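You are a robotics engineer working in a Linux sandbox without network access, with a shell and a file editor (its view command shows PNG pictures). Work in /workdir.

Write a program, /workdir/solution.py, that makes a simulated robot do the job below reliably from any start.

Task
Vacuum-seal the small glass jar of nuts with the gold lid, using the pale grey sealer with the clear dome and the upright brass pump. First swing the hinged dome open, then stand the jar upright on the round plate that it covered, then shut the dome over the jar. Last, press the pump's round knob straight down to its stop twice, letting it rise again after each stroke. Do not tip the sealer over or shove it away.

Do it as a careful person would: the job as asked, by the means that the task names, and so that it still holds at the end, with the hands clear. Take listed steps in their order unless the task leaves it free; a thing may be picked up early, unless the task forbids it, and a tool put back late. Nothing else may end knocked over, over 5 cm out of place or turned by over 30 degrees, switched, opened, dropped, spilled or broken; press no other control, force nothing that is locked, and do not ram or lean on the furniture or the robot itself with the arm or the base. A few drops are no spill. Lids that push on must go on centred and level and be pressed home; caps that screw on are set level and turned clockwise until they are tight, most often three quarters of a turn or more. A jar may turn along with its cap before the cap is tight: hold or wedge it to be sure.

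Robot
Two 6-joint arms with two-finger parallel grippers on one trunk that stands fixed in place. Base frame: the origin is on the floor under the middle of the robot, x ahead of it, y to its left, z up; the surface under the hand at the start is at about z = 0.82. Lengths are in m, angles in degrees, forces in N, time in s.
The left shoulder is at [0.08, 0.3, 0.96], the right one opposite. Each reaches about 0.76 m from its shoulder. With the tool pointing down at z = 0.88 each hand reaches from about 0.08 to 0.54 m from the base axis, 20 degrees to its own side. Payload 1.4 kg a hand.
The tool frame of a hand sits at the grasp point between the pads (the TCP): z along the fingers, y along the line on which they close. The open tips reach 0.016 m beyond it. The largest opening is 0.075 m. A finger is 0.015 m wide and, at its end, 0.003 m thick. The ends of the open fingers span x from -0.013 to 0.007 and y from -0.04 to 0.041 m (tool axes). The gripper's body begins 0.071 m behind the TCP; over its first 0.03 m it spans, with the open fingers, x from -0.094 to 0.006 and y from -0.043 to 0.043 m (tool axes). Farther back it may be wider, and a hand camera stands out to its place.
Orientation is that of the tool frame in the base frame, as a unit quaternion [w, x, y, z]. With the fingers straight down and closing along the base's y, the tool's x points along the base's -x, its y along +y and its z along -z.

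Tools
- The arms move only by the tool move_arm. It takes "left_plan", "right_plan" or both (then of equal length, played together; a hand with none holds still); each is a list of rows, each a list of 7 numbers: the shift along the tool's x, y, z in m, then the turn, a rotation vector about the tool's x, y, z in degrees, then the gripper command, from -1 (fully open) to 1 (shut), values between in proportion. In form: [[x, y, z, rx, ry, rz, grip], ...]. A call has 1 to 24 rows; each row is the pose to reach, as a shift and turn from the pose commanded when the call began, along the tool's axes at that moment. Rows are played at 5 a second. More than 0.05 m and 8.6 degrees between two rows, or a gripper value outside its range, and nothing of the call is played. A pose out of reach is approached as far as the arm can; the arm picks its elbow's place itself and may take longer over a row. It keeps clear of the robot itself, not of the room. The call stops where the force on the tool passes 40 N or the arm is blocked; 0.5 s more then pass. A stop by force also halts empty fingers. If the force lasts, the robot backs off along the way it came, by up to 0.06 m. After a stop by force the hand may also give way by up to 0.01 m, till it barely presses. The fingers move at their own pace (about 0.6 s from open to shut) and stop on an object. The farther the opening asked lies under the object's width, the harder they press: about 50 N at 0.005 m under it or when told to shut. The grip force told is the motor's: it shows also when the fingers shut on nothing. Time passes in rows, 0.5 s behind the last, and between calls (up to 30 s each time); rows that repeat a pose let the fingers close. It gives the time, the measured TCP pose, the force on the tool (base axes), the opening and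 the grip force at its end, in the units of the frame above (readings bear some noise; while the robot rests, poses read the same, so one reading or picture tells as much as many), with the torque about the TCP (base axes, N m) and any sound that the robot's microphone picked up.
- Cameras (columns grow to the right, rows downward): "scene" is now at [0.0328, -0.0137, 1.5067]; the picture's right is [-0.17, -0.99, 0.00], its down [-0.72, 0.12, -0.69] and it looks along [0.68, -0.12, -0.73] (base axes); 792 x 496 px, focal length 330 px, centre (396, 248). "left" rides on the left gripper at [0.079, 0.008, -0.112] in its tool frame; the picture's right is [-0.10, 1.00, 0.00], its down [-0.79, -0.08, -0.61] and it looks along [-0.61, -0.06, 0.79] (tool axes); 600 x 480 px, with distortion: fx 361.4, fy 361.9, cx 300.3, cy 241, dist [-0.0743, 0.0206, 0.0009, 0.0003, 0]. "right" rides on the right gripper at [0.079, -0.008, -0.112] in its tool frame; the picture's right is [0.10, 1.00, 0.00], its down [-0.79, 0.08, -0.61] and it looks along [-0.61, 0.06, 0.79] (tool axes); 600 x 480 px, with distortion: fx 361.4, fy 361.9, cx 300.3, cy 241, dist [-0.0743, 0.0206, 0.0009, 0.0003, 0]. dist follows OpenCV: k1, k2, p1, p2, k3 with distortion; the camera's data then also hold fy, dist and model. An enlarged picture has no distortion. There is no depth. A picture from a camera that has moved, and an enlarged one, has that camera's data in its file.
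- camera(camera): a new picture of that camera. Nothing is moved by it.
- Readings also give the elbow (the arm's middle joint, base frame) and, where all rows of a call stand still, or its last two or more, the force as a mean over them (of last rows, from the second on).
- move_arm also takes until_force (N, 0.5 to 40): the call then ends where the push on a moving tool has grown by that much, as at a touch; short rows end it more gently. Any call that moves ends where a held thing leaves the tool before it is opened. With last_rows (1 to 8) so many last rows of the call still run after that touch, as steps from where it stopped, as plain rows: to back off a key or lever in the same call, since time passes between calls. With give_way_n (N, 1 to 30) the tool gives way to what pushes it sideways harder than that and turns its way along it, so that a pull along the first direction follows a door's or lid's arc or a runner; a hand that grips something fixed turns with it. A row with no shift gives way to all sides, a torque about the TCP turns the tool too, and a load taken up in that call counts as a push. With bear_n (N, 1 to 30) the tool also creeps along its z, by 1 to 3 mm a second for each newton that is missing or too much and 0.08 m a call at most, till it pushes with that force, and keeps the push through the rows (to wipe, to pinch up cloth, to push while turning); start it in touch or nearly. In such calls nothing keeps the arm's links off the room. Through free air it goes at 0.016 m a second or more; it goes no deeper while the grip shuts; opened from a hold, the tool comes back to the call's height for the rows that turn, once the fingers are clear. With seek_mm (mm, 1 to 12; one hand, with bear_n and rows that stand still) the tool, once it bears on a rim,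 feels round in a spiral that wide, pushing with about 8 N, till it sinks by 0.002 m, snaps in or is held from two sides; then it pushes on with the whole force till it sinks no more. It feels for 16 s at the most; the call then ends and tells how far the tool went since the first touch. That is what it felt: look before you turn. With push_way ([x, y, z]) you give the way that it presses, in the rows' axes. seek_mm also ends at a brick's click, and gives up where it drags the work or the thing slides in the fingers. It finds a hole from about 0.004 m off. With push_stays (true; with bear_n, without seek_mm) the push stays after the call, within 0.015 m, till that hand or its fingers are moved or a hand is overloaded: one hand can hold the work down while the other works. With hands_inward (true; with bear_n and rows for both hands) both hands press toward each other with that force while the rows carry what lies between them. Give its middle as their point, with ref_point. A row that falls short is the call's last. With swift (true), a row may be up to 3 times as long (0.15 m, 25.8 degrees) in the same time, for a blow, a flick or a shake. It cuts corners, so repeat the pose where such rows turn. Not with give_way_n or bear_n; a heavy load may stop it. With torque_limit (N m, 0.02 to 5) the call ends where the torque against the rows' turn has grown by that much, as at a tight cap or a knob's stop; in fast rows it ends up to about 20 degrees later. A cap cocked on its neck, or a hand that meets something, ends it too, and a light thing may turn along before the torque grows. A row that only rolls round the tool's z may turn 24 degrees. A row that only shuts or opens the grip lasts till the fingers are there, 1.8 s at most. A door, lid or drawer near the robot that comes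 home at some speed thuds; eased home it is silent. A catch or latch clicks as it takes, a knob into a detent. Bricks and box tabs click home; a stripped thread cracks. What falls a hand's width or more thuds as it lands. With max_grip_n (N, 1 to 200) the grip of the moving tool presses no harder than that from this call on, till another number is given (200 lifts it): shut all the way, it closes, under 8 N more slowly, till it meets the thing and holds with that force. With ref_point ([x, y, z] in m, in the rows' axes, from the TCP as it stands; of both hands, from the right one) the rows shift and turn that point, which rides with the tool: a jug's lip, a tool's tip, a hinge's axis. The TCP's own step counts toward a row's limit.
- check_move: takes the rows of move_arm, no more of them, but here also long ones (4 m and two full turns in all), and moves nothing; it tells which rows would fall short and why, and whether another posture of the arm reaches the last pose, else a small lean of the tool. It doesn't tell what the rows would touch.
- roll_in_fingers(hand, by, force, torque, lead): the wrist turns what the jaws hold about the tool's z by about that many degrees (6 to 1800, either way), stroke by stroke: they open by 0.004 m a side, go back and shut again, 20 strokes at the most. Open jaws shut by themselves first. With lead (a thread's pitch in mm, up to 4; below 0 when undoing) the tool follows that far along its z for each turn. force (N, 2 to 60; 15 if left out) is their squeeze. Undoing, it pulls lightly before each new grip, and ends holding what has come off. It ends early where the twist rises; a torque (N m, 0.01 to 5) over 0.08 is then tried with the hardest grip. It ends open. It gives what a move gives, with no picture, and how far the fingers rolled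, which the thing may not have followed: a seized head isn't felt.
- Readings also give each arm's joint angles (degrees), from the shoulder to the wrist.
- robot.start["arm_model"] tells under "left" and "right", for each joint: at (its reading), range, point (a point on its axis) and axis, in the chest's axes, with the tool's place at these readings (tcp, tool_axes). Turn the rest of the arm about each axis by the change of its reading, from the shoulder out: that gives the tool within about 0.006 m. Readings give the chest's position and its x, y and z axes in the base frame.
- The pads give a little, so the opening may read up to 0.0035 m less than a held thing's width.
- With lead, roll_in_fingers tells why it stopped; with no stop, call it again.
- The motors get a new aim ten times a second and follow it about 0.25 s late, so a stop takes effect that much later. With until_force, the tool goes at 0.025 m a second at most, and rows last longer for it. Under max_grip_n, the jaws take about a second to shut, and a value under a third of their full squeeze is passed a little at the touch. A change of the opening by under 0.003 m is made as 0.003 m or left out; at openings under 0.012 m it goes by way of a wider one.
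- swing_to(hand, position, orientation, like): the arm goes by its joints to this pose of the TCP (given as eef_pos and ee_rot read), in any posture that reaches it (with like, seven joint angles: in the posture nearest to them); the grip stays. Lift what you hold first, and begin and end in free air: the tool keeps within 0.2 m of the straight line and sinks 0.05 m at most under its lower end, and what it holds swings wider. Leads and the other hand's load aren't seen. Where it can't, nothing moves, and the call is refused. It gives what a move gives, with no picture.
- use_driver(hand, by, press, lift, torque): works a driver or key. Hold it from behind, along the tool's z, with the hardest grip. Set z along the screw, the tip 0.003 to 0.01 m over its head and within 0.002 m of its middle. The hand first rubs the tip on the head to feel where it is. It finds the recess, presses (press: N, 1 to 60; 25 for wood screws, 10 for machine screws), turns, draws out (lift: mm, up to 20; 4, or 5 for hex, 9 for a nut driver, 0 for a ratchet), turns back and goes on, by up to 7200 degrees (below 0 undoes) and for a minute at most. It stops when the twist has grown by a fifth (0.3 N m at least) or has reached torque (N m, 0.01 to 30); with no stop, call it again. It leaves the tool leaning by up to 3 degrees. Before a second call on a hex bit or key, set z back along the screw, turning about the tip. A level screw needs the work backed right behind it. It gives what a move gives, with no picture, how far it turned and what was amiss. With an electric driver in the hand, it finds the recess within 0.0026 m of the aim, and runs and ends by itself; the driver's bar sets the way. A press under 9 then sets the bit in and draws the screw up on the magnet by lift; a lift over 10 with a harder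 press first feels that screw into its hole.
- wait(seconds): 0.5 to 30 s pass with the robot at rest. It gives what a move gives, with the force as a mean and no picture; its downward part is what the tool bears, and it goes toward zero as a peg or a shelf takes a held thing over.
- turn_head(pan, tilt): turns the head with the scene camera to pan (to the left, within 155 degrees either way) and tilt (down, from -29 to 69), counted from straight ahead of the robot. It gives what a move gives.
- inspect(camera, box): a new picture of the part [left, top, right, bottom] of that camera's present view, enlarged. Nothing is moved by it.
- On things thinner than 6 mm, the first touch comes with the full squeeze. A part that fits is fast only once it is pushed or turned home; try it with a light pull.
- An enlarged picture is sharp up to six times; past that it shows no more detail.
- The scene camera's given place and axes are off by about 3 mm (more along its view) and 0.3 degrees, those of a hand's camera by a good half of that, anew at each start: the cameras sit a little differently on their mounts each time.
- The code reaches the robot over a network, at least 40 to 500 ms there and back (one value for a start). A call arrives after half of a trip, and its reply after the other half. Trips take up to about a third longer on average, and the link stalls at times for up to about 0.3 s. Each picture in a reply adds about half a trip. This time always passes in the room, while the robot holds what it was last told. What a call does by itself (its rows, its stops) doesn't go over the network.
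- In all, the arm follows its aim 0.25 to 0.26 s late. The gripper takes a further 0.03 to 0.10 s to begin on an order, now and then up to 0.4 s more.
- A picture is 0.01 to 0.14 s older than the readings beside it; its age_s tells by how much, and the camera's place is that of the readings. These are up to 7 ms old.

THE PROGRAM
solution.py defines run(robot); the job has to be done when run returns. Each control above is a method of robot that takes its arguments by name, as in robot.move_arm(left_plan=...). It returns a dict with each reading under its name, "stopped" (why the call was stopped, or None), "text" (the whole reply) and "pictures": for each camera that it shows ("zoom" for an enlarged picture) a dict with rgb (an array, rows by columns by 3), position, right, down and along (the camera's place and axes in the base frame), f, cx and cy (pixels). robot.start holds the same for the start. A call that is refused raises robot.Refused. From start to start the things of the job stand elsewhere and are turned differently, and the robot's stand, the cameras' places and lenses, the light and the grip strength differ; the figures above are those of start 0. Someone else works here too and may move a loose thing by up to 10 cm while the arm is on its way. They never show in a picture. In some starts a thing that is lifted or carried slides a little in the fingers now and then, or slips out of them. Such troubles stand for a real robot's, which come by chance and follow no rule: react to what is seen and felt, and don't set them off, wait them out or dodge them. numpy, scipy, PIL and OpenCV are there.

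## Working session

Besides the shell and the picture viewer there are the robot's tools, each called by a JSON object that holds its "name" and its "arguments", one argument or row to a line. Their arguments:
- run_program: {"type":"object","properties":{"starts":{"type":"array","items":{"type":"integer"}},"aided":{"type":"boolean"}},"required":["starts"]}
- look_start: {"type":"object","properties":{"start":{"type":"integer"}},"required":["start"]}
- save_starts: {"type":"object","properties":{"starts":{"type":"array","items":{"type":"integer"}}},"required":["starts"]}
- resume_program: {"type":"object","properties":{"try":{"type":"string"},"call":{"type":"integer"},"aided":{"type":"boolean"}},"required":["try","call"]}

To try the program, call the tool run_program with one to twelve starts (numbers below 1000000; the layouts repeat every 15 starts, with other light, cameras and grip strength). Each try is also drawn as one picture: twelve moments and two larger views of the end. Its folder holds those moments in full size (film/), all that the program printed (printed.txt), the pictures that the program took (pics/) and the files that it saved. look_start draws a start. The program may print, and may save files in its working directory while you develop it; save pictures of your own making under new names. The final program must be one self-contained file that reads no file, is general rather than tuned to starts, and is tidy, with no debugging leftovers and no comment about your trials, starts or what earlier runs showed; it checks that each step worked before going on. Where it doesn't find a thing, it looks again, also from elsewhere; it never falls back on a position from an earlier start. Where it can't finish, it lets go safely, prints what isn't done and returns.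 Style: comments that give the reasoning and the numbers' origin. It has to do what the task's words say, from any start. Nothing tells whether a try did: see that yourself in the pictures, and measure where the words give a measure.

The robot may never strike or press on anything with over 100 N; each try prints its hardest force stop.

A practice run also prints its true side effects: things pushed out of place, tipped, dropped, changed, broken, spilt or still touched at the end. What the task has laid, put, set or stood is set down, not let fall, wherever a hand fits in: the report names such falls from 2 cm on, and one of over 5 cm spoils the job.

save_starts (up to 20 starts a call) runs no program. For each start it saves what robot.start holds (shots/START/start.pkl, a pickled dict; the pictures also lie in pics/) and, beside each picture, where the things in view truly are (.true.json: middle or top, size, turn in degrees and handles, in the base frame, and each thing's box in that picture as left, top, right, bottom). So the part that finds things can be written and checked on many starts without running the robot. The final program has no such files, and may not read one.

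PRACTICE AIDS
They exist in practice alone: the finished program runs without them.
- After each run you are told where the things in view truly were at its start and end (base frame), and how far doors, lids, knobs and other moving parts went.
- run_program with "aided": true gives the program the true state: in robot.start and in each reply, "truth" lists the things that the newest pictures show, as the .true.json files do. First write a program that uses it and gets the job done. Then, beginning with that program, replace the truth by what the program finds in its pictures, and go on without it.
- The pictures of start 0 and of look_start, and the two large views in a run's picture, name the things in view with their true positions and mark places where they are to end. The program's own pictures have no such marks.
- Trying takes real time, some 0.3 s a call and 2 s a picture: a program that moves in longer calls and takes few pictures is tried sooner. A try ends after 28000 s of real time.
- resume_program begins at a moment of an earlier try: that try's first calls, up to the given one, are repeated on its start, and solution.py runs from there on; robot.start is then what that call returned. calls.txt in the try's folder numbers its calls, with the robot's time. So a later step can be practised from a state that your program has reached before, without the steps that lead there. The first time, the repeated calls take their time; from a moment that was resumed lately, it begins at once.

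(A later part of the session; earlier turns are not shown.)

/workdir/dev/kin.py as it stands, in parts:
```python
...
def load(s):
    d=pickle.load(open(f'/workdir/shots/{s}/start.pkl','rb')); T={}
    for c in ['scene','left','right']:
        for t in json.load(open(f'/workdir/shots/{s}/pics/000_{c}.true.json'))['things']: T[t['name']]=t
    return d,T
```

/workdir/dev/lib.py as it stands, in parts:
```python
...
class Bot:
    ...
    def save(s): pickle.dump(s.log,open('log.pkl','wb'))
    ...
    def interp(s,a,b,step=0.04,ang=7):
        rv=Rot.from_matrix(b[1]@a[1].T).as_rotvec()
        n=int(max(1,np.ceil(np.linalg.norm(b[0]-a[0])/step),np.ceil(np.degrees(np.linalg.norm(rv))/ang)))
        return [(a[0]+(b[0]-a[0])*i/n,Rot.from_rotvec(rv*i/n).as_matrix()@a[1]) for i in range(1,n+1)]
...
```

View /workdir/tmp/m1.png

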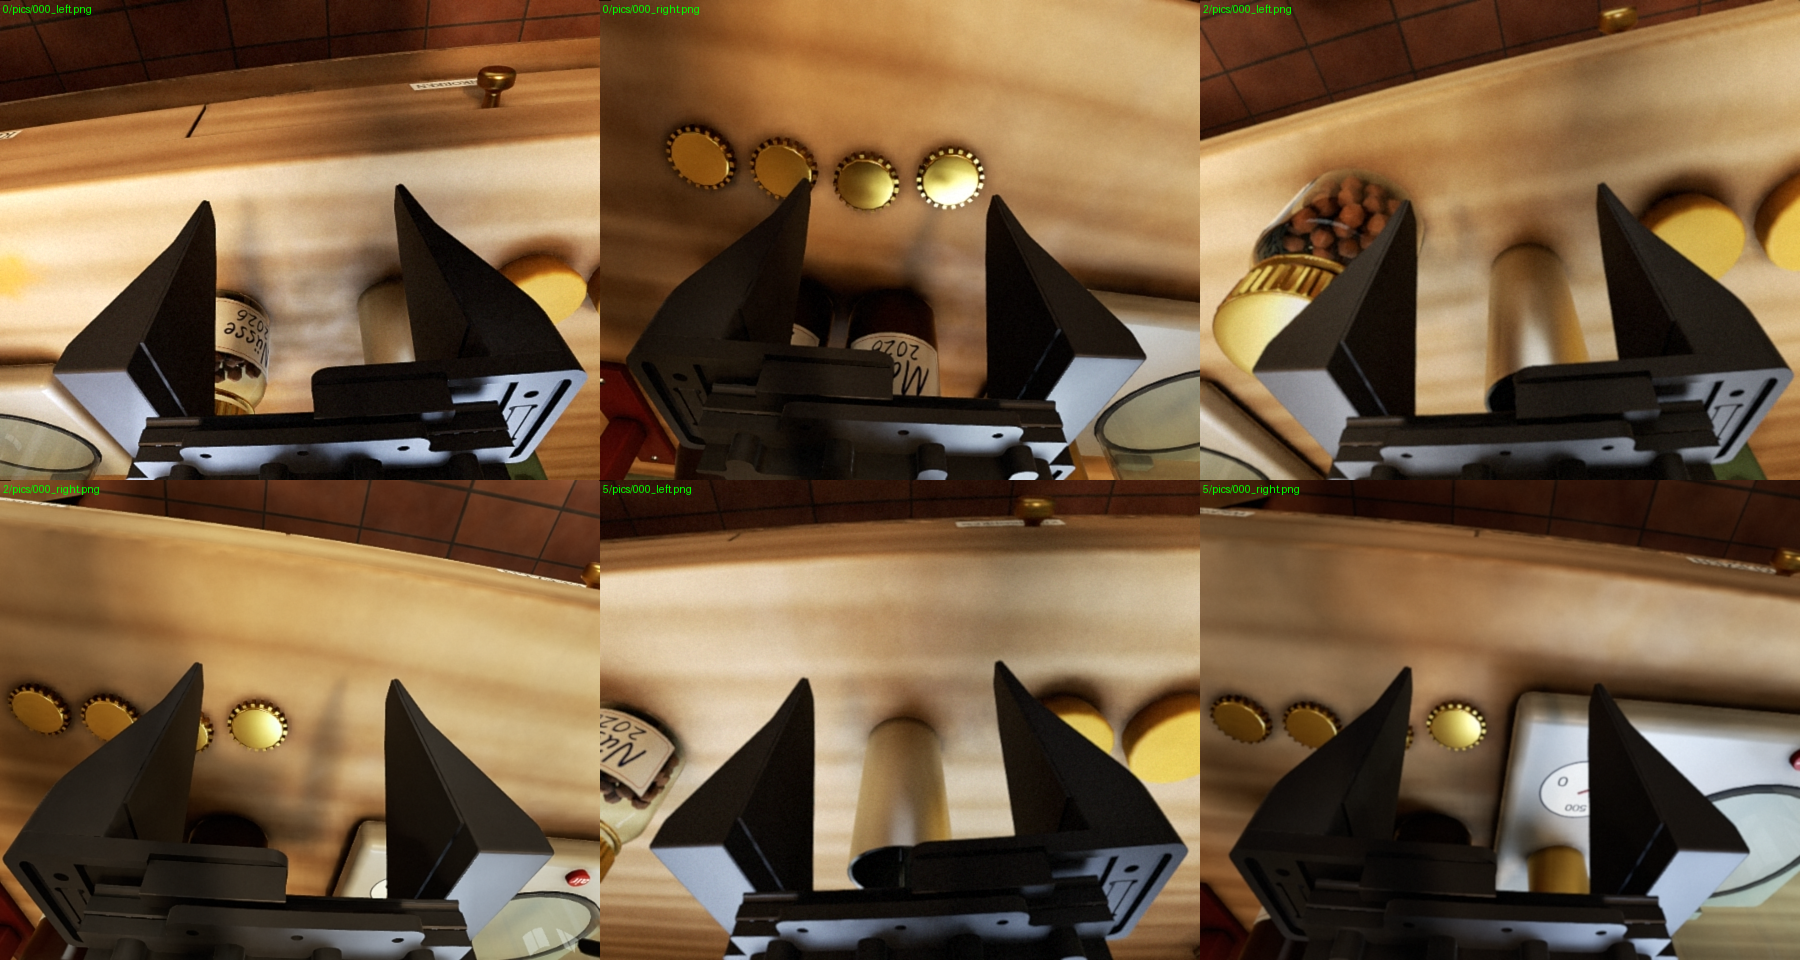

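View /workdir/tmp/m2.png

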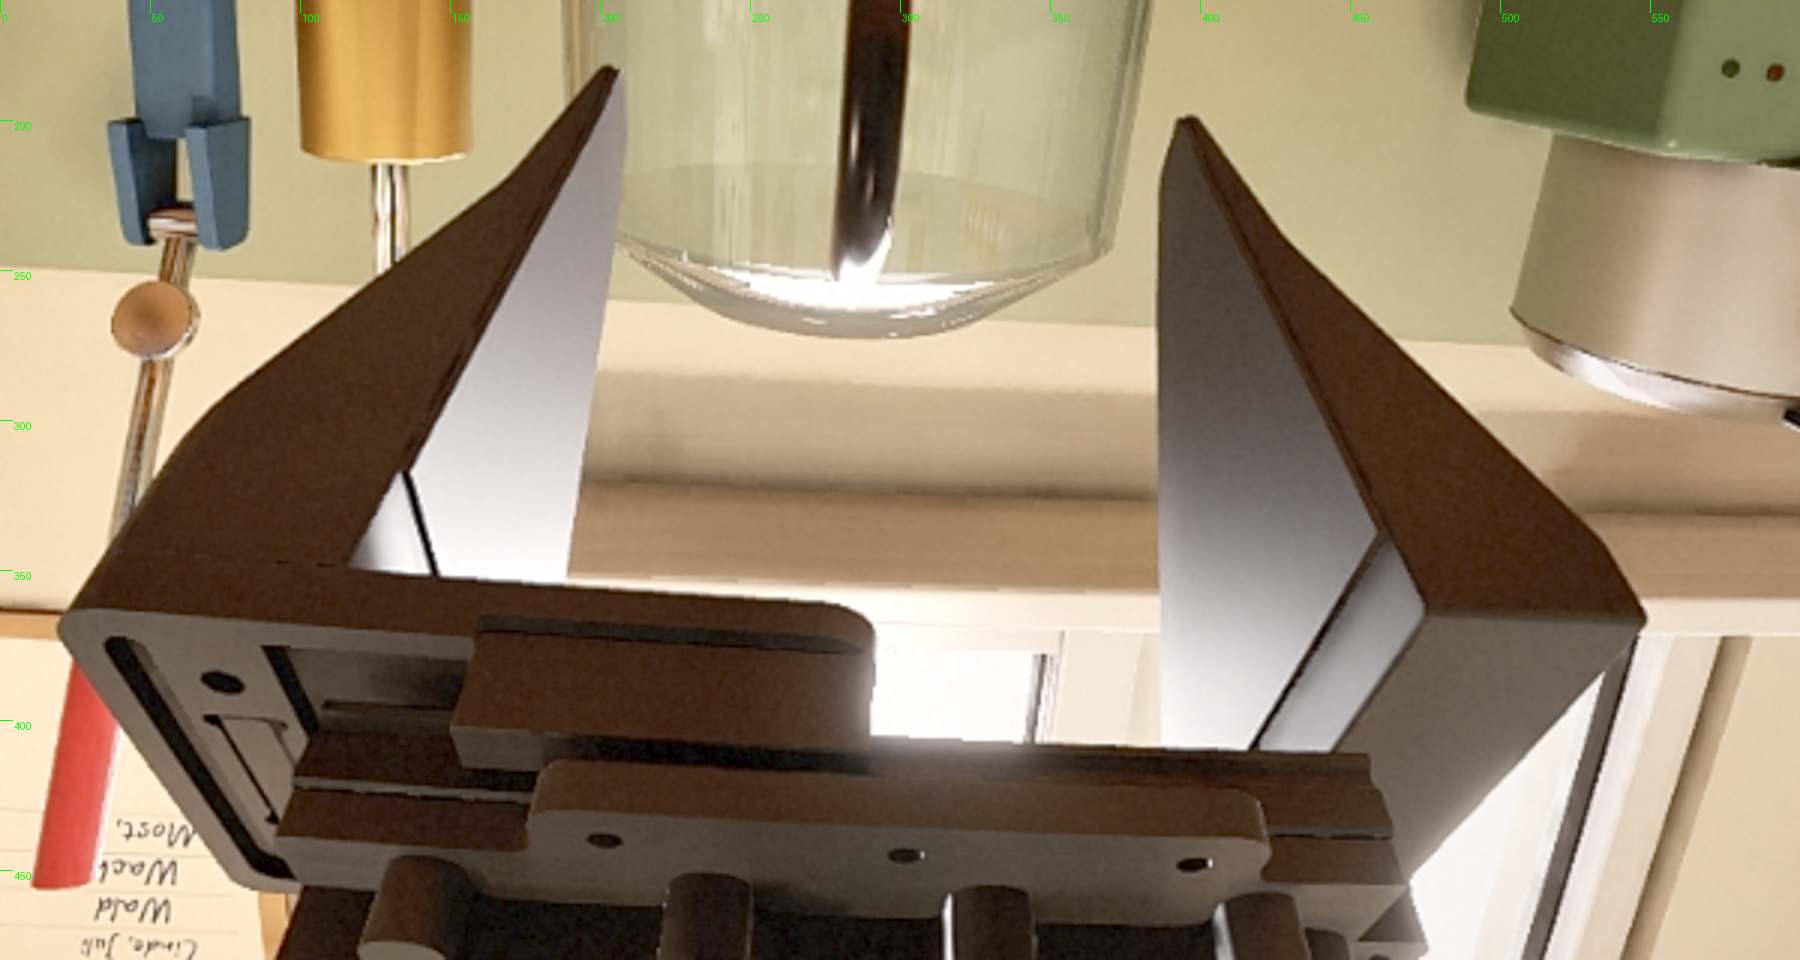

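```bash
cd /workdir; cat > dev/data.py <<'E'
import pickle,glob,numpy as np,json,os
from PIL import Image
from scipy.spatial.transform import Rotation as Rot
np.set_printoptions(precision=4,suppress=True,linewidth=200)
def unquat(q): return Rot.from_quat([q[1],q[2],q[3],q[0]]).as_matrix()
def run_pics(d):
    """list of (cam, pic, readings, truth) for a try's folder"""
    L=pickle.load(open(d+'/log.pkl','rb')); fs=[f for f in sorted(glob.glob(d+'/pics/*.png'))]
    out=[];T={};R={}
    first=[f for f in fs if os.path.basename(f).startswith('000_')]; rest=[f for f in fs if f not in first]
    for i,(n,k,e) in enumerate(L):
        R={**R,**e}
        for t in e.get('truth',[]): T={**T,t['name']:t}
        for c,p in e['pictures'].items():
            f=d+f'/pics/000_{c}.png' if i==0 else rest.pop(0)
            assert c in f,(c,f)
            p={a:(np.array(b,float) if isinstance(b,(list,tuple)) else b) for a,b in p.items()}
            p['rgb']=np.array(Image.open(f).convert('RGB')); p['file']=f
            out.append((k.get('camera',c) if c=='zoom' else c,p,R,T))
    return out
def shot(s):
    d=pickle.load(open(f'/workdir/shots/{s}/start.pkl','rb')); T={}
    for c in ['scene','left','right']:
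        for t in json.load(open(f'/workdir/shots/{s}/pics/000_{c}.true.json'))['things']: T[t['name']]=t
    return d,T
E
python3 - <<'E'
import sys; sys.path.insert(0,'dev')
from data import *
import cv2
P=run_pics('runs/008_start6')
c,p,R,T=[x for x in P if '011_right' in x[1]['file']][0]
print({k:(type(v),v) for k,v in p.items() if k!='rgb'})
Rt=unquat(R['right_ee_rot']); pt=np.array(R['right_eef_pos'])
cam=Rt.T@(p['position']-pt); A=Rt.T@np.array([p['right'],p['down'],p['along']]).T
print(cam,A,R['right_gripper_width'])
K=np.array([[p['f'],0,p['cx']],[0,p['fy'],p['cy']],[0,0,1]])
def ray(X,Y):
    x=cv2.undistortPoints(np.array([[[X/3,Y/3+160]]]),K,p['dist'])[0,0]; return A@np.r_[x,1]
def on(X,Y,ax,val):
    r=ray(X,Y); return cam+r*(val-cam[ax])/r[ax]
print('inner faces')
for X,Y in [(620,70),(627,122),(567,577),(405,470),(350,565),(438,574)]: print(on(X,Y,1,-0.0375))
for X,Y in [(1178,118),(1160,180),(1162,742),(1385,535),(1428,608),(1250,748)]: print(on(X,Y,1,0.0375))
print('underside')
for X,Y in [(603,66),(500,185),(205,415),(110,550),(60,620),(840,605),(1195,117),(1285,240),(1600,540),(1645,620),(1428,608)]: print(on(X,Y,0,0.007))
for s in range(15):
    d,T=shot(s)
    for h in('left','right'):
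        p=d['pictures'][h]; Rt=unquat(d[h+'_ee_rot']); pt=np.array(d[h+'_eef_pos'])
        print(s,h,Rt.T@(p['position']-pt),Rt.T@p['along'],p['f'],p['cx'],p['cy'],d[h+'_gripper_width'],end=' | ')
    print()
E
```

```text
{'position': (<class 'numpy.ndarray'>, array([ 0.2625, -0.1273,  0.905 ])), 'right': (<class 'numpy.ndarray'>, array([-0.0454,  0.996 , -0.0777])), 'down': (<class 'numpy.ndarray'>, array([-0.2251,  0.0656,  0.9721])), 'along': (<class 'numpy.ndarray'>, array([0.9733, 0.0616, 0.2212])), 'f': (<class 'float'>, 361.4), 'cx': (<class 'float'>, 300.3), 'cy': (<class 'float'>, 241.0), 'fy': (<class 'float'>, 361.9), 'dist': (<class 'numpy.ndarray'>, array([-0.0743,  0.0206,  0.0009,  0.0003,  0.    ])), 'model': (<class 'str'>, 'radial'), 'age_s': (<class 'float'>, 0.031), 'file': (<class 'str'>, 'runs/008_start6/pics/011_right.png')}
[ 0.08   -0.0079 -0.1129] [[ 0.0977 -0.788  -0.6079]
 [ 0.9953  0.0775  0.0594]
 [ 0.0003 -0.6108  0.7918]] 0.075
inner faces
[ 0.0096 -0.0375  0.0107]
[ 0.0005 -0.0375  0.0129]
[-0.035  -0.0375 -0.0346]
[ 0.0174 -0.0375 -0.0624]
[ 0.019  -0.0375 -0.0717]
[ 0.0044 -0.0375 -0.062 ]
[0.0071 0.0375 0.0151]
[-0.0032  0.0375  0.0151]
[-0.0474  0.0375 -0.0452]
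[ 0.0137  0.0375 -0.0597]
[ 0.0152  0.0375 -0.0674]
[-0.0219  0.0375 -0.0591]
underside
[ 0.007 -0.041  0.016]
[ 0.007  -0.0464 -0.0128]
[ 0.007  -0.0614 -0.0498]
[ 0.007  -0.0618 -0.064 ]
[ 0.007  -0.0621 -0.0702]
[ 0.007  -0.0055 -0.0641]
[0.007  0.0402 0.016 ]
[ 0.007   0.0452 -0.0113]
[ 0.007   0.0631 -0.0538]
[ 0.007   0.0629 -0.0621]
[ 0.007   0.0432 -0.0617]
0 left [ 0.0788  0.0077 -0.1117] [-0.6072 -0.0596  0.7923] 361.4 300.3 241.0 0.075 | 0 right [ 0.0793 -0.0086 -0.1115] [-0.6069  0.0591  0.7925] 361.4 300.3 241.0 0.075 | 
1 left [ 0.0789  0.0076 -0.1115] [-0.6098 -0.0609  0.7902] 361.4 300.3 241.0 0.0749 | 1 right [ 0.0782 -0.0079 -0.1114] [-0.6104  0.0583  0.7899] 361.4 300.3 241.0 0.0749 | 
2 left [ 0.0793  0.0079 -0.1117] [-0.6104 -0.0586  0.79  ] 361.4 300.3 241.0 0.0749 | 2 right [ 0.0795 -0.0081 -0.1119] [-0.6089  0.0595  0.791 ] 361.4 300.3 241.0 0.0749 | 
3 left [ 0.0794  0.008  -0.1113] [-0.6081 -0.0596  0.7917] 361.4 300.3 241.0 0.0751 | 3 right [ 0.0796 -0.0064 -0.112 ] [-0.6081  0.0571  0.7918] 361.4 300.3 241.0 0.0751 | 
4 left [ 0.0792  0.0074 -0.1119] [-0.61   -0.0593  0.7902] 361.4 300.3 241.0 0.075 | 4 right [ 0.0783 -0.0076 -0.1117] [-0.6095  0.0577  0.7907] 361.4 300.3 241.0 0.075 | 
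5 left [ 0.079   0.0076 -0.1121] [-0.6089 -0.0603  0.791 ] 361.4 300.3 241.0 0.075 | 5 right [ 0.0789 -0.0069 -0.1123] [-0.6081  0.0568  0.7918] 361.4 300.3 241.0 0.075 | 
6 left [ 0.0792  0.0079 -0.1117] [-0.6092 -0.06    0.7908] 361.4 300.3 241.0 0.075 | 6 right [ 0.0799 -0.0082 -0.1117] [-0.6083  0.0594  0.7915] 361.4 300.3 241.0 0.075 | 
7 left [ 0.0795  0.008  -0.1118] [-0.6104 -0.0591  0.7899] 361.4 300.3 241.0 0.0749 | 7 right [ 0.0796 -0.0078 -0.1116] [-0.6095  0.0604  0.7905] 361.4 300.3 241.0 0.0749 | 
8 left [ 0.0793  0.0079 -0.1118] [-0.6088 -0.0598  0.791 ] 361.4 300.3 241.0 0.0749 | 8 right [ 0.0786 -0.0083 -0.1117] [-0.6091  0.0583  0.791 ] 361.4 300.3 241.0 0.0749 | 
9 left [ 0.0786  0.0072 -0.1116] [-0.6093 -0.0595  0.7907] 361.4 300.3 241.0 0.075 | 9 right [ 0.0781 -0.0069 -0.1118] [-0.6091  0.0588  0.7909] 361.4 300.3 241.0 0.075 | 
10 left [ 0.079   0.0081 -0.1116] [-0.6088 -0.0608  0.791 ] 361.4 300.3 241.0 0.0749 | 10 right [ 0.0801 -0.0075 -0.112 ] [-0.6089  0.058   0.7912] 361.4 300.3 241.0 0.0749 | 
11 left [ 0.0786  0.0078 -0.1117] [-0.6102 -0.0622  0.7897] 361.4 300.3 241.0 0.0749 | 11 right [ 0.0791 -0.0067 -0.1118] [-0.6103  0.0579  0.79  ] 361.4 300.3 241.0 0.0749 | 
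12 left [ 0.0788  0.0081 -0.1115] [-0.6095 -0.0604  0.7905] 361.4 300.3 241.0 0.075 | 12 right [ 0.08   -0.0068 -0.1117] [-0.6103  0.0604  0.7899] 361.4 300.3 241.0 0.075 | 
13 left [ 0.0792  0.0077 -0.1117] [-0.6092 -0.0589  0.7909] 361.4 300.3 241.0 0.075 | 13 right [ 0.0792 -0.0088 -0.1119] [-0.6092  0.0612  0.7906] 361.4 300.3 241.0 0.075 | 
14 left [ 0.0793  0.0075 -0.1113] [-0.6089 -0.0615  0.7908] 361.4 300.3 241.0 0.0749 | 14 right [ 0.0783 -0.0081 -0.1118] [-0.6079  0.0589  0.7918] 361.4 300.3 241.0 0.0749 | 
```

```bash
cd /workdir; mkdir -p src; cat > src/a_head.py <<'E'
import cv2
import numpy as np
from scipy.spatial.transform import Rotation

TABLE = 0.82
BASE_TOP = TABLE + 0.030
GASKET = (0.067, 0.075)
BUTTON = (-0.100, 0.0), [(0.008, 0.0), (0.008, 0.005)]
GAUGE = (-0.060, -0.125), 0.0255
PUMP_AT = (0.020, -0.125)
BARREL = [(0.022, 0.0), (0.022, 0.105)]
ROD_RADIUS = 0.005
KNOB = [(0.012, 0.196), (0.023, 0.203), (0.0225, 0.205), (0.016, 0.215), (0.014, 0.216)]
HINGE = np.array([0.088, 0.0, 0.012])
HANDLE = [(-0.075, 0.037), (-0.091, 0.046), (-0.099, 0.060), (-0.101, 0.075), (-0.099, 0.090), (-0.091, 0.104), (-0.075, 0.113)]
HANDLE_RADIUS = 0.0055
JAR_BODY = [(0.033, 0.0), (0.036, 0.004), (0.036, 0.058), (0.029, 0.072)]
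JAR_COLLAR = (0.0305, 0.0735)
LID = [(0.0305, 0.078), (0.0305, 0.093)]
FINGER = np.array([(-0.060, 0.0, -0.062), (-0.047, 0.0, -0.045), (-0.002, 0.0, 0.015), (0.007, 0.0015, 0.016),
                   (0.007, 0.003, 0.016), (0.007, 0.008, -0.012), (0.007, 0.025, -0.052), (0.007, 0.026, -0.070)])
E
cat > src/b_geom.py <<'E'


# ---------------------------------------------------------------- frames

def turn(vector):
    """Rotation matrix of a rotation vector in radians."""
    return Rotation.from_rotvec(vector).as_matrix()


def turn_between(a, b):
    """Rotation vector (base axes, radians) that takes the axes a to the axes b."""
    return Rotation.from_matrix(b @ a.T).as_rotvec()


def frame(position=(0, 0, 0), axes=np.eye(3)):
    """A pose as a 4 x 4 matrix."""
    pose = np.eye(4)
    pose[:3, :3], pose[:3, 3] = axes, position
    return pose


def apply(pose, points):
    return np.asarray(points, float) @ pose[:3, :3].T + pose[:3, 3]


def about(point, vector):
    """The motion that turns by a rotation vector about a point."""
    axes = turn(vector)
    return frame(point - axes @ point, axes)


def tool_pose(position, yaw, pitch):
    """The tool with level jaws, its fingers pointing to yaw and pitch degrees below the horizon."""
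    level = np.array([[0, 0, 1], [0, 1, 0], [-1, 0, 0]])
    return frame(position, Rotation.from_euler("ZY", [yaw, pitch], degrees=True).as_matrix() @ level)


def up(height):
    return np.array([0.0, 0.0, height])
E
cat > src/c_see.py <<'E'


# ---------------------------------------------------------------- outlines
# An outline is an array of short straight strokes, one a row: both ends (3 + 3 numbers) and
# the stroke's shade. Shade 1 says that the picture is darker on the stroke's left, as seen by
# the camera, -1 that it is brighter there, 0 that either may be.

def strokes(line, shade=0, length=0.008):
    """Cuts a polyline into strokes of about equal length."""
    line = np.asarray(line, float)
    run = np.r_[0, np.cumsum(np.linalg.norm(np.diff(line, axis=0), axis=1))]
    marks = np.linspace(0, run[-1], max(1, round(run[-1] / length)) + 1)
    ends = np.column_stack([np.interp(marks, run, column) for column in line.T])
    return np.column_stack([ends[:-1], ends[1:], np.full(len(ends) - 1, shade)])


def circle(centre, radius, height, start=0.0, span=2 * np.pi):
    """A level circle or arc, anticlockwise from above, so with its inside on the left."""
    angles = start + np.linspace(0, span, 73)
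    return np.column_stack([centre[0] + radius * np.cos(angles), centre[1] + radius * np.sin(angles),
                            np.full(len(angles), height)])


def near_arc(eye, centre, radius, height):
    """The part of a rim round an upright cylinder that faces the eye."""
    way = eye[:2] - centre
    half = np.arccos(min(1.0, radius / np.linalg.norm(way)))
    return circle(centre, radius, height, np.arctan2(way[1], way[0]) - half, 2 * half)


def silhouette(eye, centre, profile):
    """The closed silhouette of a convex turned body, given as (radius, height) pairs."""
    points = np.vstack([circle(centre, radius, height)[:-1] for radius, height in profile])
    along = points.mean(axis=0) - eye
    right = np.cross(along, up(1))
    seen = (points - eye) @ np.column_stack([right, np.cross(right, along) / np.linalg.norm(along), along])
    hull = cv2.convexHull(np.float32(1000 * seen[:, :2] / seen[:, 2:]), returnPoints=False)[:, 0]
    return points[np.r_[hull, hull[0]]]


def bar(eye, line, radius, shade=0, length=0.008):
    """Both edges of a round bar that runs along a polyline."""
    line = np.asarray(line, float)
    side = np.cross(np.gradient(line, axis=0), eye - line)
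    side *= radius / np.linalg.norm(side, axis=1, keepdims=True)
    return np.vstack([strokes(line + side, shade, length), strokes((line - side)[::-1], shade, length)])


def dome_swing(angle):
    """Takes points of the shut dome to where they are when it is open by angle degrees."""
    return about(HINGE, [0, np.radians(angle), 0])


def handle_outline(eye, angle=0.0):
    line = apply(dome_swing(angle), [(x, 0, z) for x, z in HANDLE])
    return bar(eye, line, HANDLE_RADIUS, 1)


def knob_outline(eye):
    rod = [(*PUMP_AT, BARREL[-1][1] + 0.01), (*PUMP_AT, KNOB[0][1] - 0.015)]
    return np.vstack([strokes(silhouette(eye, PUMP_AT, KNOB), length=0.005), bar(eye, rod, ROD_RADIUS)])


def base_outline(eye):
    """What is fixed on the sealer's base: gasket, vent button, gauge and the pump's barrel."""
    return np.vstack([strokes(circle((0, 0), GASKET[0], 0.001), -1, 0.012),
                      strokes(circle((0, 0), GASKET[1], 0.001), 1, 0.012),
                      strokes(silhouette(eye, *BUTTON), 1, 0.004),
                      strokes(circle(*GAUGE, 0.001)),
                      strokes(silhouette(eye, PUMP_AT, BARREL))])


def sealer_outline(eye):
    return np.vstack([base_outline(eye), knob_outline(eye)])


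def lid_outline(eye):
    (radius, low), (_, high) = LID
    far_rim = circle((0, 0), radius, high if eye[2] > high else low)
    parts = [strokes(silhouette(eye, (0, 0), LID), length=0.005)]
    if eye[2] > high + 0.02:
        parts.append(strokes(near_arc(eye, (0, 0), radius, high), length=0.005))
    return np.vstack(parts)


def glass_outline(eye):
    glass = strokes(silhouette(eye, (0, 0), JAR_BODY))
    return glass[np.minimum(glass[:, 2], glass[:, 5]) < JAR_BODY[-1][1] - 0.003]


def jar_outline(eye):
    return np.vstack([lid_outline(eye), glass_outline(eye), strokes(near_arc(eye, (0, 0), *JAR_COLLAR))])


def finger_edges(opening):
    """The two fingers' silhouettes as a hand's camera sees them, in the tool's frame."""
    one = FINGER + [0, opening / 2, 0]
    return one[::-1], one * [1, -1, 1]


# ---------------------------------------------------------------- seeing

class View:
    """One picture and its camera. Its edges are matched with the outlines of known things."""

    def __init__(self, picture):
        self.eye = np.array(picture["position"], float)
        self.axes = np.array([picture[name] for name in ("right", "down", "along")], float)
        self.focal = np.array([picture["f"], picture.get("fy", picture["f"])])
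        self.middle = np.array([picture["cx"], picture["cy"]]) - 0.5
        self.lens = picture.get("dist", np.zeros(5))
        self.size = np.array(picture["rgb"].shape[1::-1])
        self.rgb = np.float32(picture["rgb"]) / 255
        # The root evens out the contrast of edges in light and in shade.
        self.tone = cv2.GaussianBlur(np.sqrt(self.rgb + 0.02), (0, 0), 0.7)
        self.free = np.ones(self.rgb.shape[:2], np.float32)

    def project(self, points):
        seen = (np.asarray(points, float) - self.eye) @ self.axes.T
        x, y = np.moveaxis(np.clip(seen[..., :2] / np.maximum(seen[..., 2:], 0.01), -2, 2), -1, 0)
        k1, k2, p1, p2, k3 = self.lens
        r = x * x + y * y
        gain = 1 + r * (k1 + r * (k2 + r * k3))
        bent = [x * gain + 2 * p1 * x * y + p2 * (r + 2 * x * x), y * gain + 2 * p2 * x * y + p1 * (r + 2 * y * y)]
        return self.middle + self.focal * np.stack(bent, axis=-1)

    def sample(self, image, pixels):
        flat = np.float32(pixels).reshape(len(pixels), -1, 2)
        values = cv2.remap(image, flat, None, cv2.INTER_LINEAR)
        return values.reshape(pixels.shape[:-1] + image.shape[2:])

    def hide(self, corners):
        """Leaves out the part of the picture within a polygon given in the base frame."""
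        polygon = [np.int32(np.round(self.project(corners)))]
        cv2.fillPoly(self.free, polygon, 0)
        cv2.polylines(self.free, polygon, True, 0, 7)

    def lay(self, outline, pose):
        """The strokes of a thing at a pose: their ends in the thing's frame and in the picture,
        their normals (to the left) and their shades."""
        rows = outline(apply(np.linalg.inv(pose), self.eye))
        ends = rows[:, :6].reshape(-1, 2, 3)
        pixels = self.project(apply(pose, ends))
        way = pixels[:, 1] - pixels[:, 0]
        normals = way[:, ::-1] * [1, -1] / (np.linalg.norm(way, axis=1, keepdims=True) + 1e-9)
        return ends, pixels, normals, rows[:, 6]

    def edges(self, pixels, normals, shades, reach):
        """Looks up to reach pixels to both sides of each stroke for an edge that runs like it.
        Gives the edge's offset, its clearness from 0 to 1 and whether the stroke is in view."""
        offsets = np.arange(-reach - 1, reach + 1.01, 0.5)
        along = np.linspace(0.05, 0.95, 8)[:, None]
        spots = pixels[:, None, 0] * (1 - along) + pixels[:, None, 1] * along
        grid = spots[:, :, None] + offsets[:, None] * normals[:, None, None]
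        in_view = self.sample(self.free, spots).min(axis=1) > 0.5
        tone = self.sample(self.tone, grid)
        steps = tone[:, :, 2:] - tone[:, :, :-2]
        step = steps.mean(axis=1)
        # A true edge steps alike all along the stroke; grain and clutter scatter.
        strength = np.linalg.norm(step, axis=2)
        scatter = np.linalg.norm(steps.std(axis=1), axis=2)
        strength *= (shades[:, None] * step.sum(axis=2) <= 0) & (self.sample(self.free, grid).min(axis=1)[:, 1:-1] > 0.5)
        peak = (strength[:, 1:-1] >= strength[:, :-2]) & (strength[:, 1:-1] > strength[:, 2:])
        clear = (strength ** 2 / (strength ** 2 + scatter ** 2 + EDGE_STEP ** 2))[:, 1:-1] * peak
        offsets = offsets[2:-2]
        best = np.argmax(clear * strength[:, 1:-1] ** 0.25 * np.exp(-(offsets / reach) ** 2), axis=1)
        rows = np.arange(len(best))
        before, at, after = (strength[rows, best + i] for i in range(3))
        fine = np.clip(0.25 * (after - before) / np.maximum(2 * at - before - after, 1e-9), -0.25, 0.25)
        return offsets[best] + fine, clear[rows, best] * in_view, in_view

    def support(self, outline, pose, slack=1.5):
        """The share of a thing's outline in view that lies on edges, to within slack pixels."""
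        _, pixels, normals, shades = self.lay(outline, pose)
        _, clear, in_view = self.edges(pixels, normals, shades, slack)
        return clear.sum() / max(in_view.sum(), 0.5 * len(clear))

    def fit(self, outline, place, spread, guess=None, reaches=(6, 4, 3, 2, 2)):
        """Moves the numbers that place() turns into a thing's pose till its outline lies on
        edges. They are expected near zero, within spread."""
        spread = np.asarray(spread, float)
        x = np.zeros(len(spread)) if guess is None else np.array(guess, float)
        for reach in reaches:
            ends, pixels, normals, shades = self.lay(outline, place(x))
            offsets, clear, _ = self.edges(pixels, normals, shades, reach)
            slopes = np.column_stack([
                np.sum((self.project(apply(place(x + nudge), ends)) - pixels).mean(axis=1) * normals, axis=1) * 100
                for nudge in np.diag(spread / 100)])
            change = np.zeros(len(x))
            for _ in range(6):
                weights = clear / (1 + (3 * (slopes @ change - offsets) / reach) ** 2) ** 2
                change = np.linalg.solve((slopes.T * weights) @ slopes + np.eye(len(x)),
                                         (slopes.T * weights) @ offsets - x / spread)
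            x = x + change * spread
        return x


EDGE_STEP = 0.015
E
cat > dev/draw.py <<'E'
import cv2,numpy as np
from PIL import Image
def overlay(view,items,scale=2,crop=None,text='',reach=2):
    img=cv2.resize((np.clip(view.rgb,0,1)*255).astype(np.uint8),None,fx=scale,fy=scale,interpolation=cv2.INTER_CUBIC)
    allp=[]
    for outline,pose in items:
        ends,px,n,sh=view.lay(outline,pose)
        off,cl,iv=view.edges(px,n,sh,reach)
        for p,nn,o,c,v in zip(px,n,off,cl,iv):
            col=(0,255,0) if c>0.5 else (255,0,255) if v else (0,0,255)
            q=((p+0.5)*scale-0.5); m=q.mean(0); q=m+(q-m)*0.5
            cv2.line(img,tuple(np.int32(q[0]*16)),tuple(np.int32(q[1]*16)),col,1,cv2.LINE_AA,4)
        allp.append(px.reshape(-1,2))
    if crop is not None:
        a=np.vstack(allp); a=np.clip(a,0,view.size); c=(a.min(0)+a.max(0))/2*scale
        w,h=crop; x=int(np.clip(c[0]-w/2,0,max(0,img.shape[1]-w))); y=int(np.clip(c[1]-h/2,0,max(0,img.shape[0]-h)))
        img=np.ascontiguousarray(img[y:y+h,x:x+w])
    for i,l in enumerate(text.split('\n')): cv2.putText(img,l,(4,14+15*i),cv2.FONT_HERSHEY_SIMPLEX,0.45,(0,255,255),1,cv2.LINE_AA)
    return img
def sheet(ims,cols,f):
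    h=max(i.shape[0] for i in ims);w=max(i.shape[1] for i in ims)
    M=np.zeros((h*((len(ims)+cols-1)//cols),w*cols,3),np.uint8)
    for k,i in enumerate(ims): M[k//cols*h:k//cols*h+i.shape[0],k%cols*w:k%cols*w+i.shape[1]]=i
    Image.fromarray(M).save(f)
E
cat > dev/S.py <<'E'
import glob
for _f in sorted(glob.glob('/workdir/src/[a-z]_*.py')): exec(compile(open(_f).read(),_f,'exec'))
E
cat > dev/v1.py <<'E'
import sys; sys.path.insert(0,'dev')
from data import *
from S import *
from draw import *
ims=[];jims=[]
for s in (1,3,4,6,11,14):
    P=run_pics(f'runs/008_start{s}')
    c,p,R,T=P[4]; V=View(p)
    pl=np.array(T['vacuum bell plate']['top'])
    place=lambda x:frame(pl+x[:3],turn([0,0,x[3]]))
    o=lambda e:np.vstack([sealer_outline(e),handle_outline(e)])
    x=V.fit(o,place,[.01,.01,.004,.05],reaches=(14,10,6,4,3,2,2))
    print(s,'sealer',x,V.support(o,place(x)))
    ims.append(overlay(V,[(o,place(x))],2,(900,992)))
    c,p,R,T=P[5]; V=View(p)
    j=np.array(T['nut jar']['centre']); j[2]=0.82
    place=lambda x:frame(j+x[:3])
    x=V.fit(jar_outline,place,[.01,.01,.004],reaches=(14,10,6,4,3,2,2))
    print(s,'jar',x,V.support(jar_outline,place(x)))
    jims.append(overlay(V,[(jar_outline,place(x))],2,(600,700)))
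sheet(ims[:2],2,'tmp/m1.png'); sheet(jims,3,'tmp/m2.png')
E
python3 dev/v1.py
```

```text
1 sealer [ 0.0166 -0.0002 -0.0102 -0.0073] 0.6695549858940972
1 jar [ 0.0086  0.0028 -0.0042] 0.8152522000399502
3 sealer [-0.0103  0.0033  0.0096  0.0047] 0.7065170627170139
3 jar [-0.0007  0.0041 -0.0032] 0.8409478127419412
4 sealer [-0.0024 -0.0014  0.0058  0.0083] 0.7608567979600694
4 jar [ 0.0016 -0.0019 -0.0015] 0.6978137833731515
6 sealer [-0.0062  0.0062  0.0034  0.0066] 0.7498830837673611
6 jar [-0.0013  0.0047 -0.0045] 0.7465648985745614Traceback (most recent call last):
  File "/workdir/dev/v1.py", line 9, in <module>
    pl=np.array(T['vacuum bell plate']['top'])
                ~^^^^^^^^^^^^^^^^^^^^^
KeyError: 'vacuum bell plate'
```

View /workdir/tmp/m1.png

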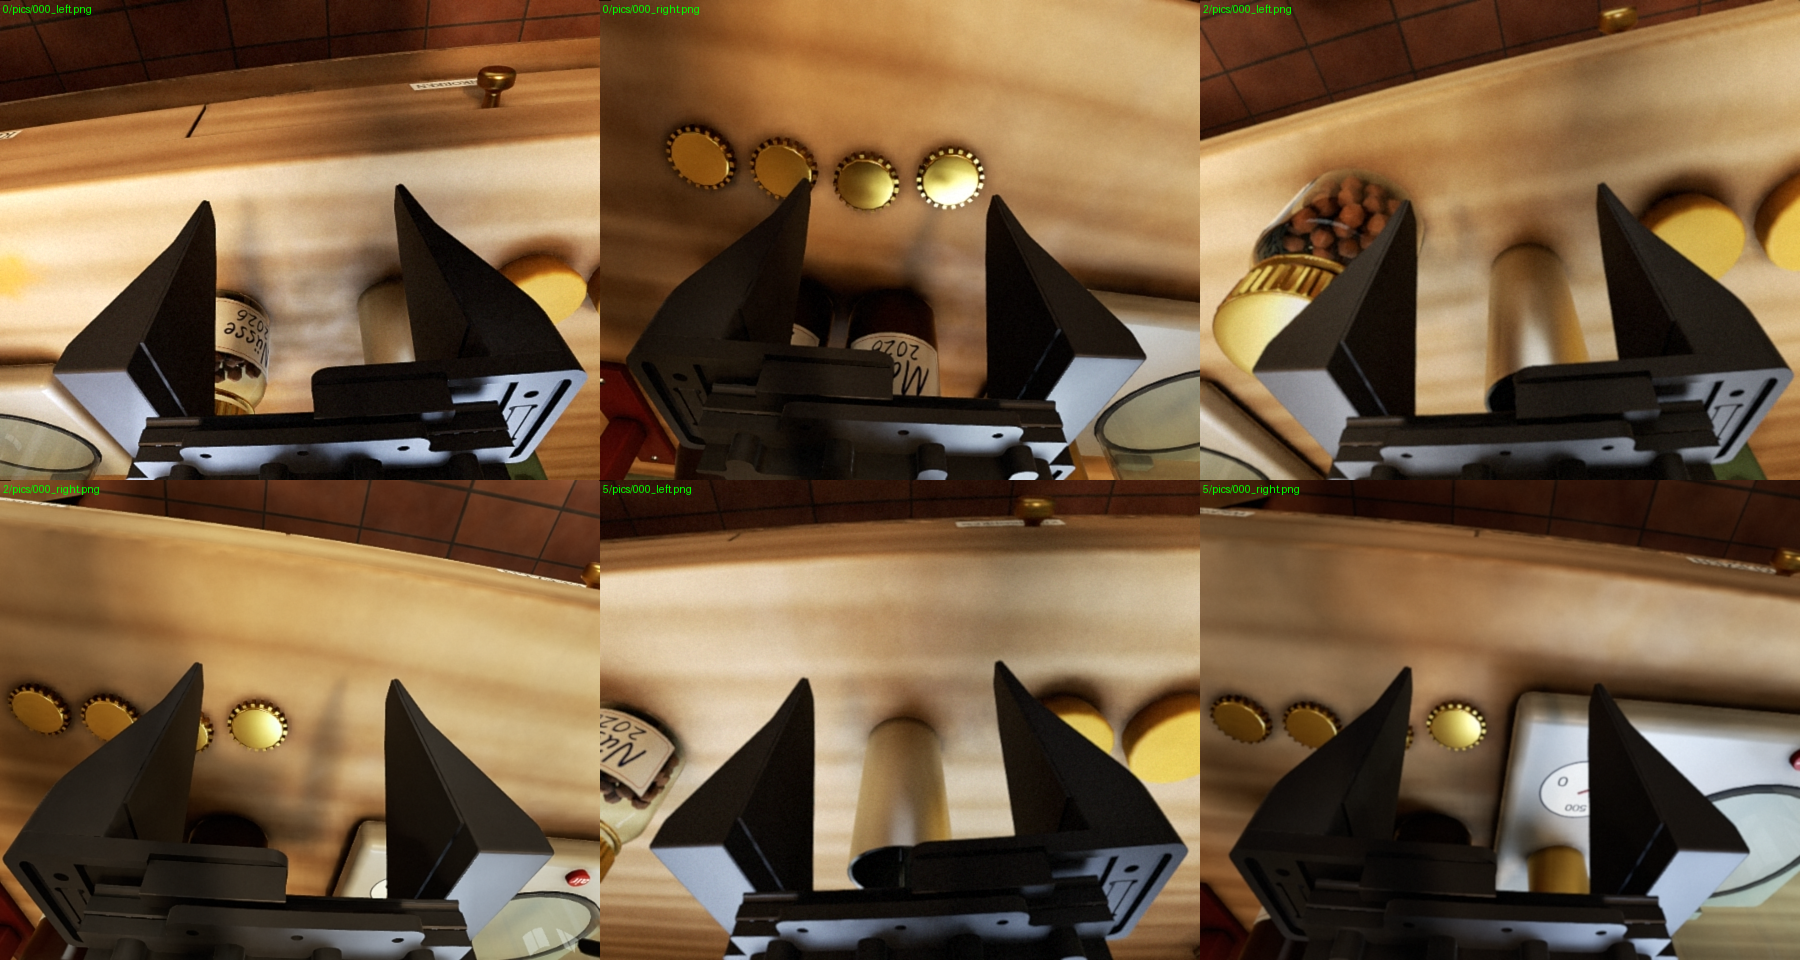

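View /workdir/tmp/m2.png

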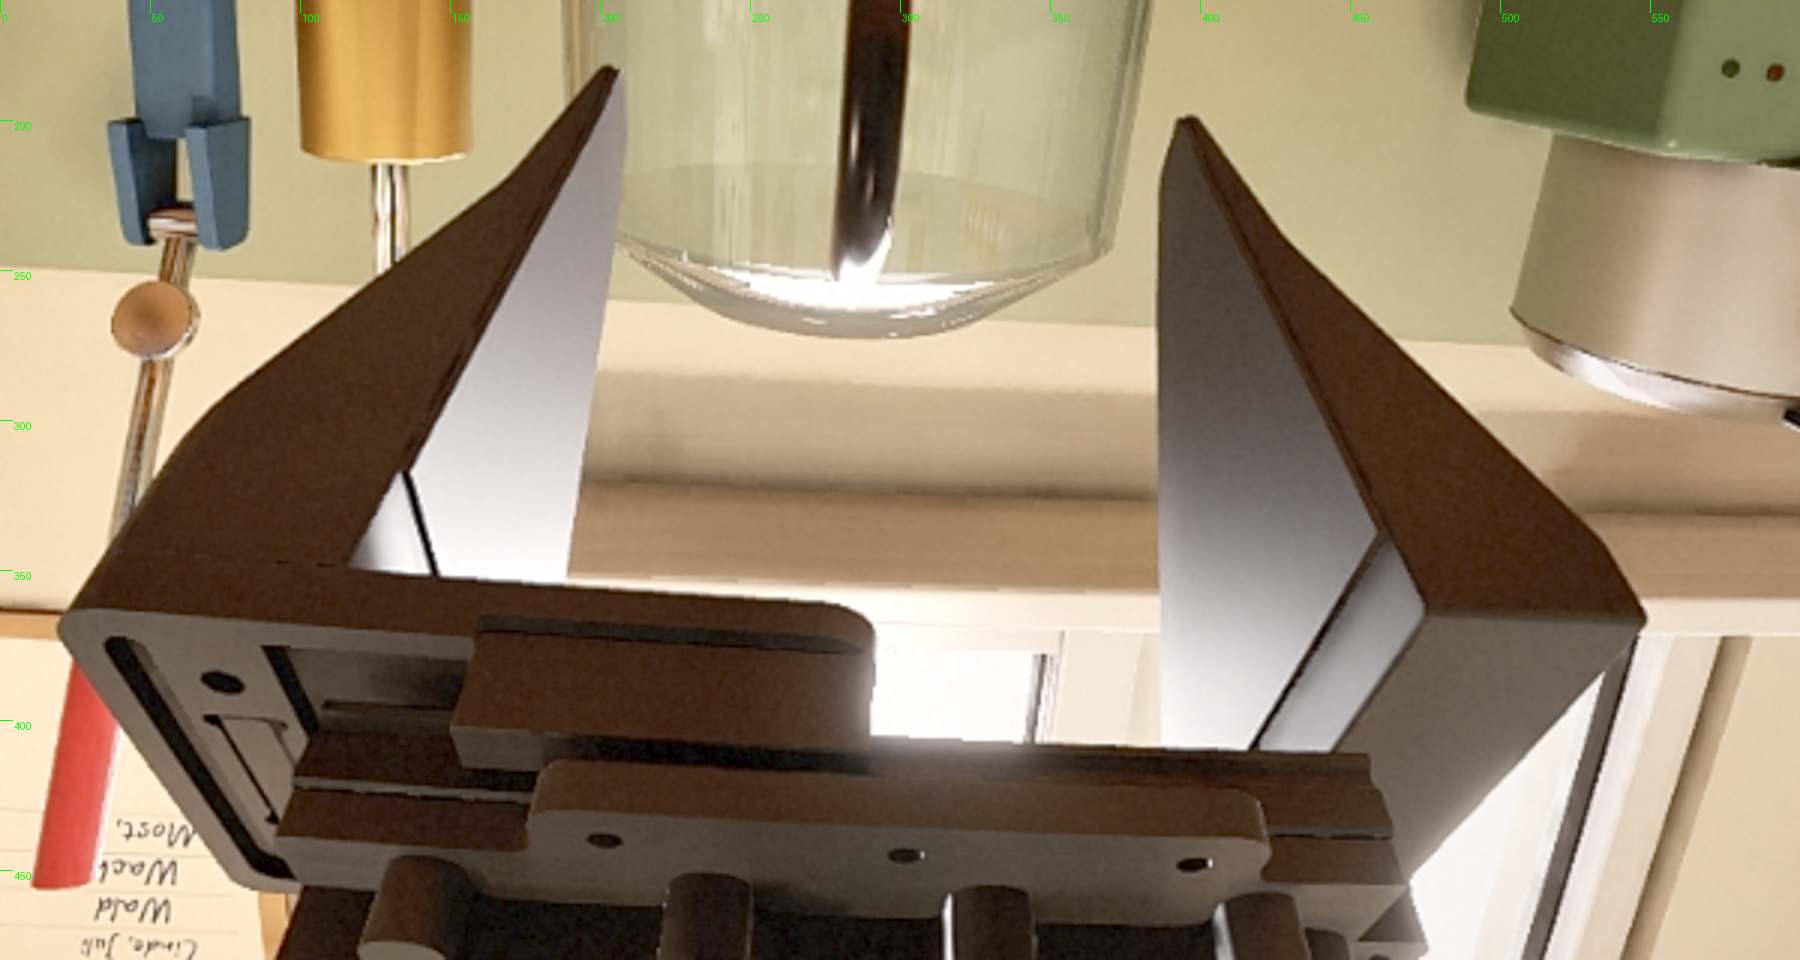

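```bash
cd /workdir; cat >> dev/data.py <<'E'
def plate(T): return np.array(T['vacuum bell']['pivot'])+[-0.088,0,-0.012]
def jarfoot(T): return np.r_[T['nut jar']['centre'][:2],T['nut jar']['foot_top_z'][0]]
E
sed -i "s/pl=np.array(T\['vacuum bell plate'\]\['top'\])/pl=plate(T)/" dev/v1.py; python3 dev/v1.py
```

```text
1 sealer [ 0.0166 -0.0002 -0.0102 -0.0073] 0.6695549858940972
1 jar [ 0.0086  0.0028 -0.0042] 0.8152522000399502
3 sealer [-0.0103  0.0033  0.0096  0.0047] 0.7065170627170139
3 jar [-0.0007  0.0041 -0.0032] 0.8409478127419412
4 sealer [-0.0024 -0.0014  0.0058  0.0083] 0.7608567979600694
4 jar [ 0.0016 -0.0019 -0.0015] 0.6978137833731515
6 sealer [-0.0062  0.0062  0.0034  0.0066] 0.7498830837673611
6 jar [-0.0013  0.0047 -0.0045] 0.7465648985745614
11 sealer [-0.0058  0.0045 -0.0009  0.0109] 0.7724414926714602
11 jar [-0.0005  0.0044 -0.0089] 0.8069312980583122
14 sealer [-0.0105  0.0037  0.0022  0.009 ] 0.7361669243706597
14 jar [0.002  0.0031 0.0015] 0.3788243380459872
```

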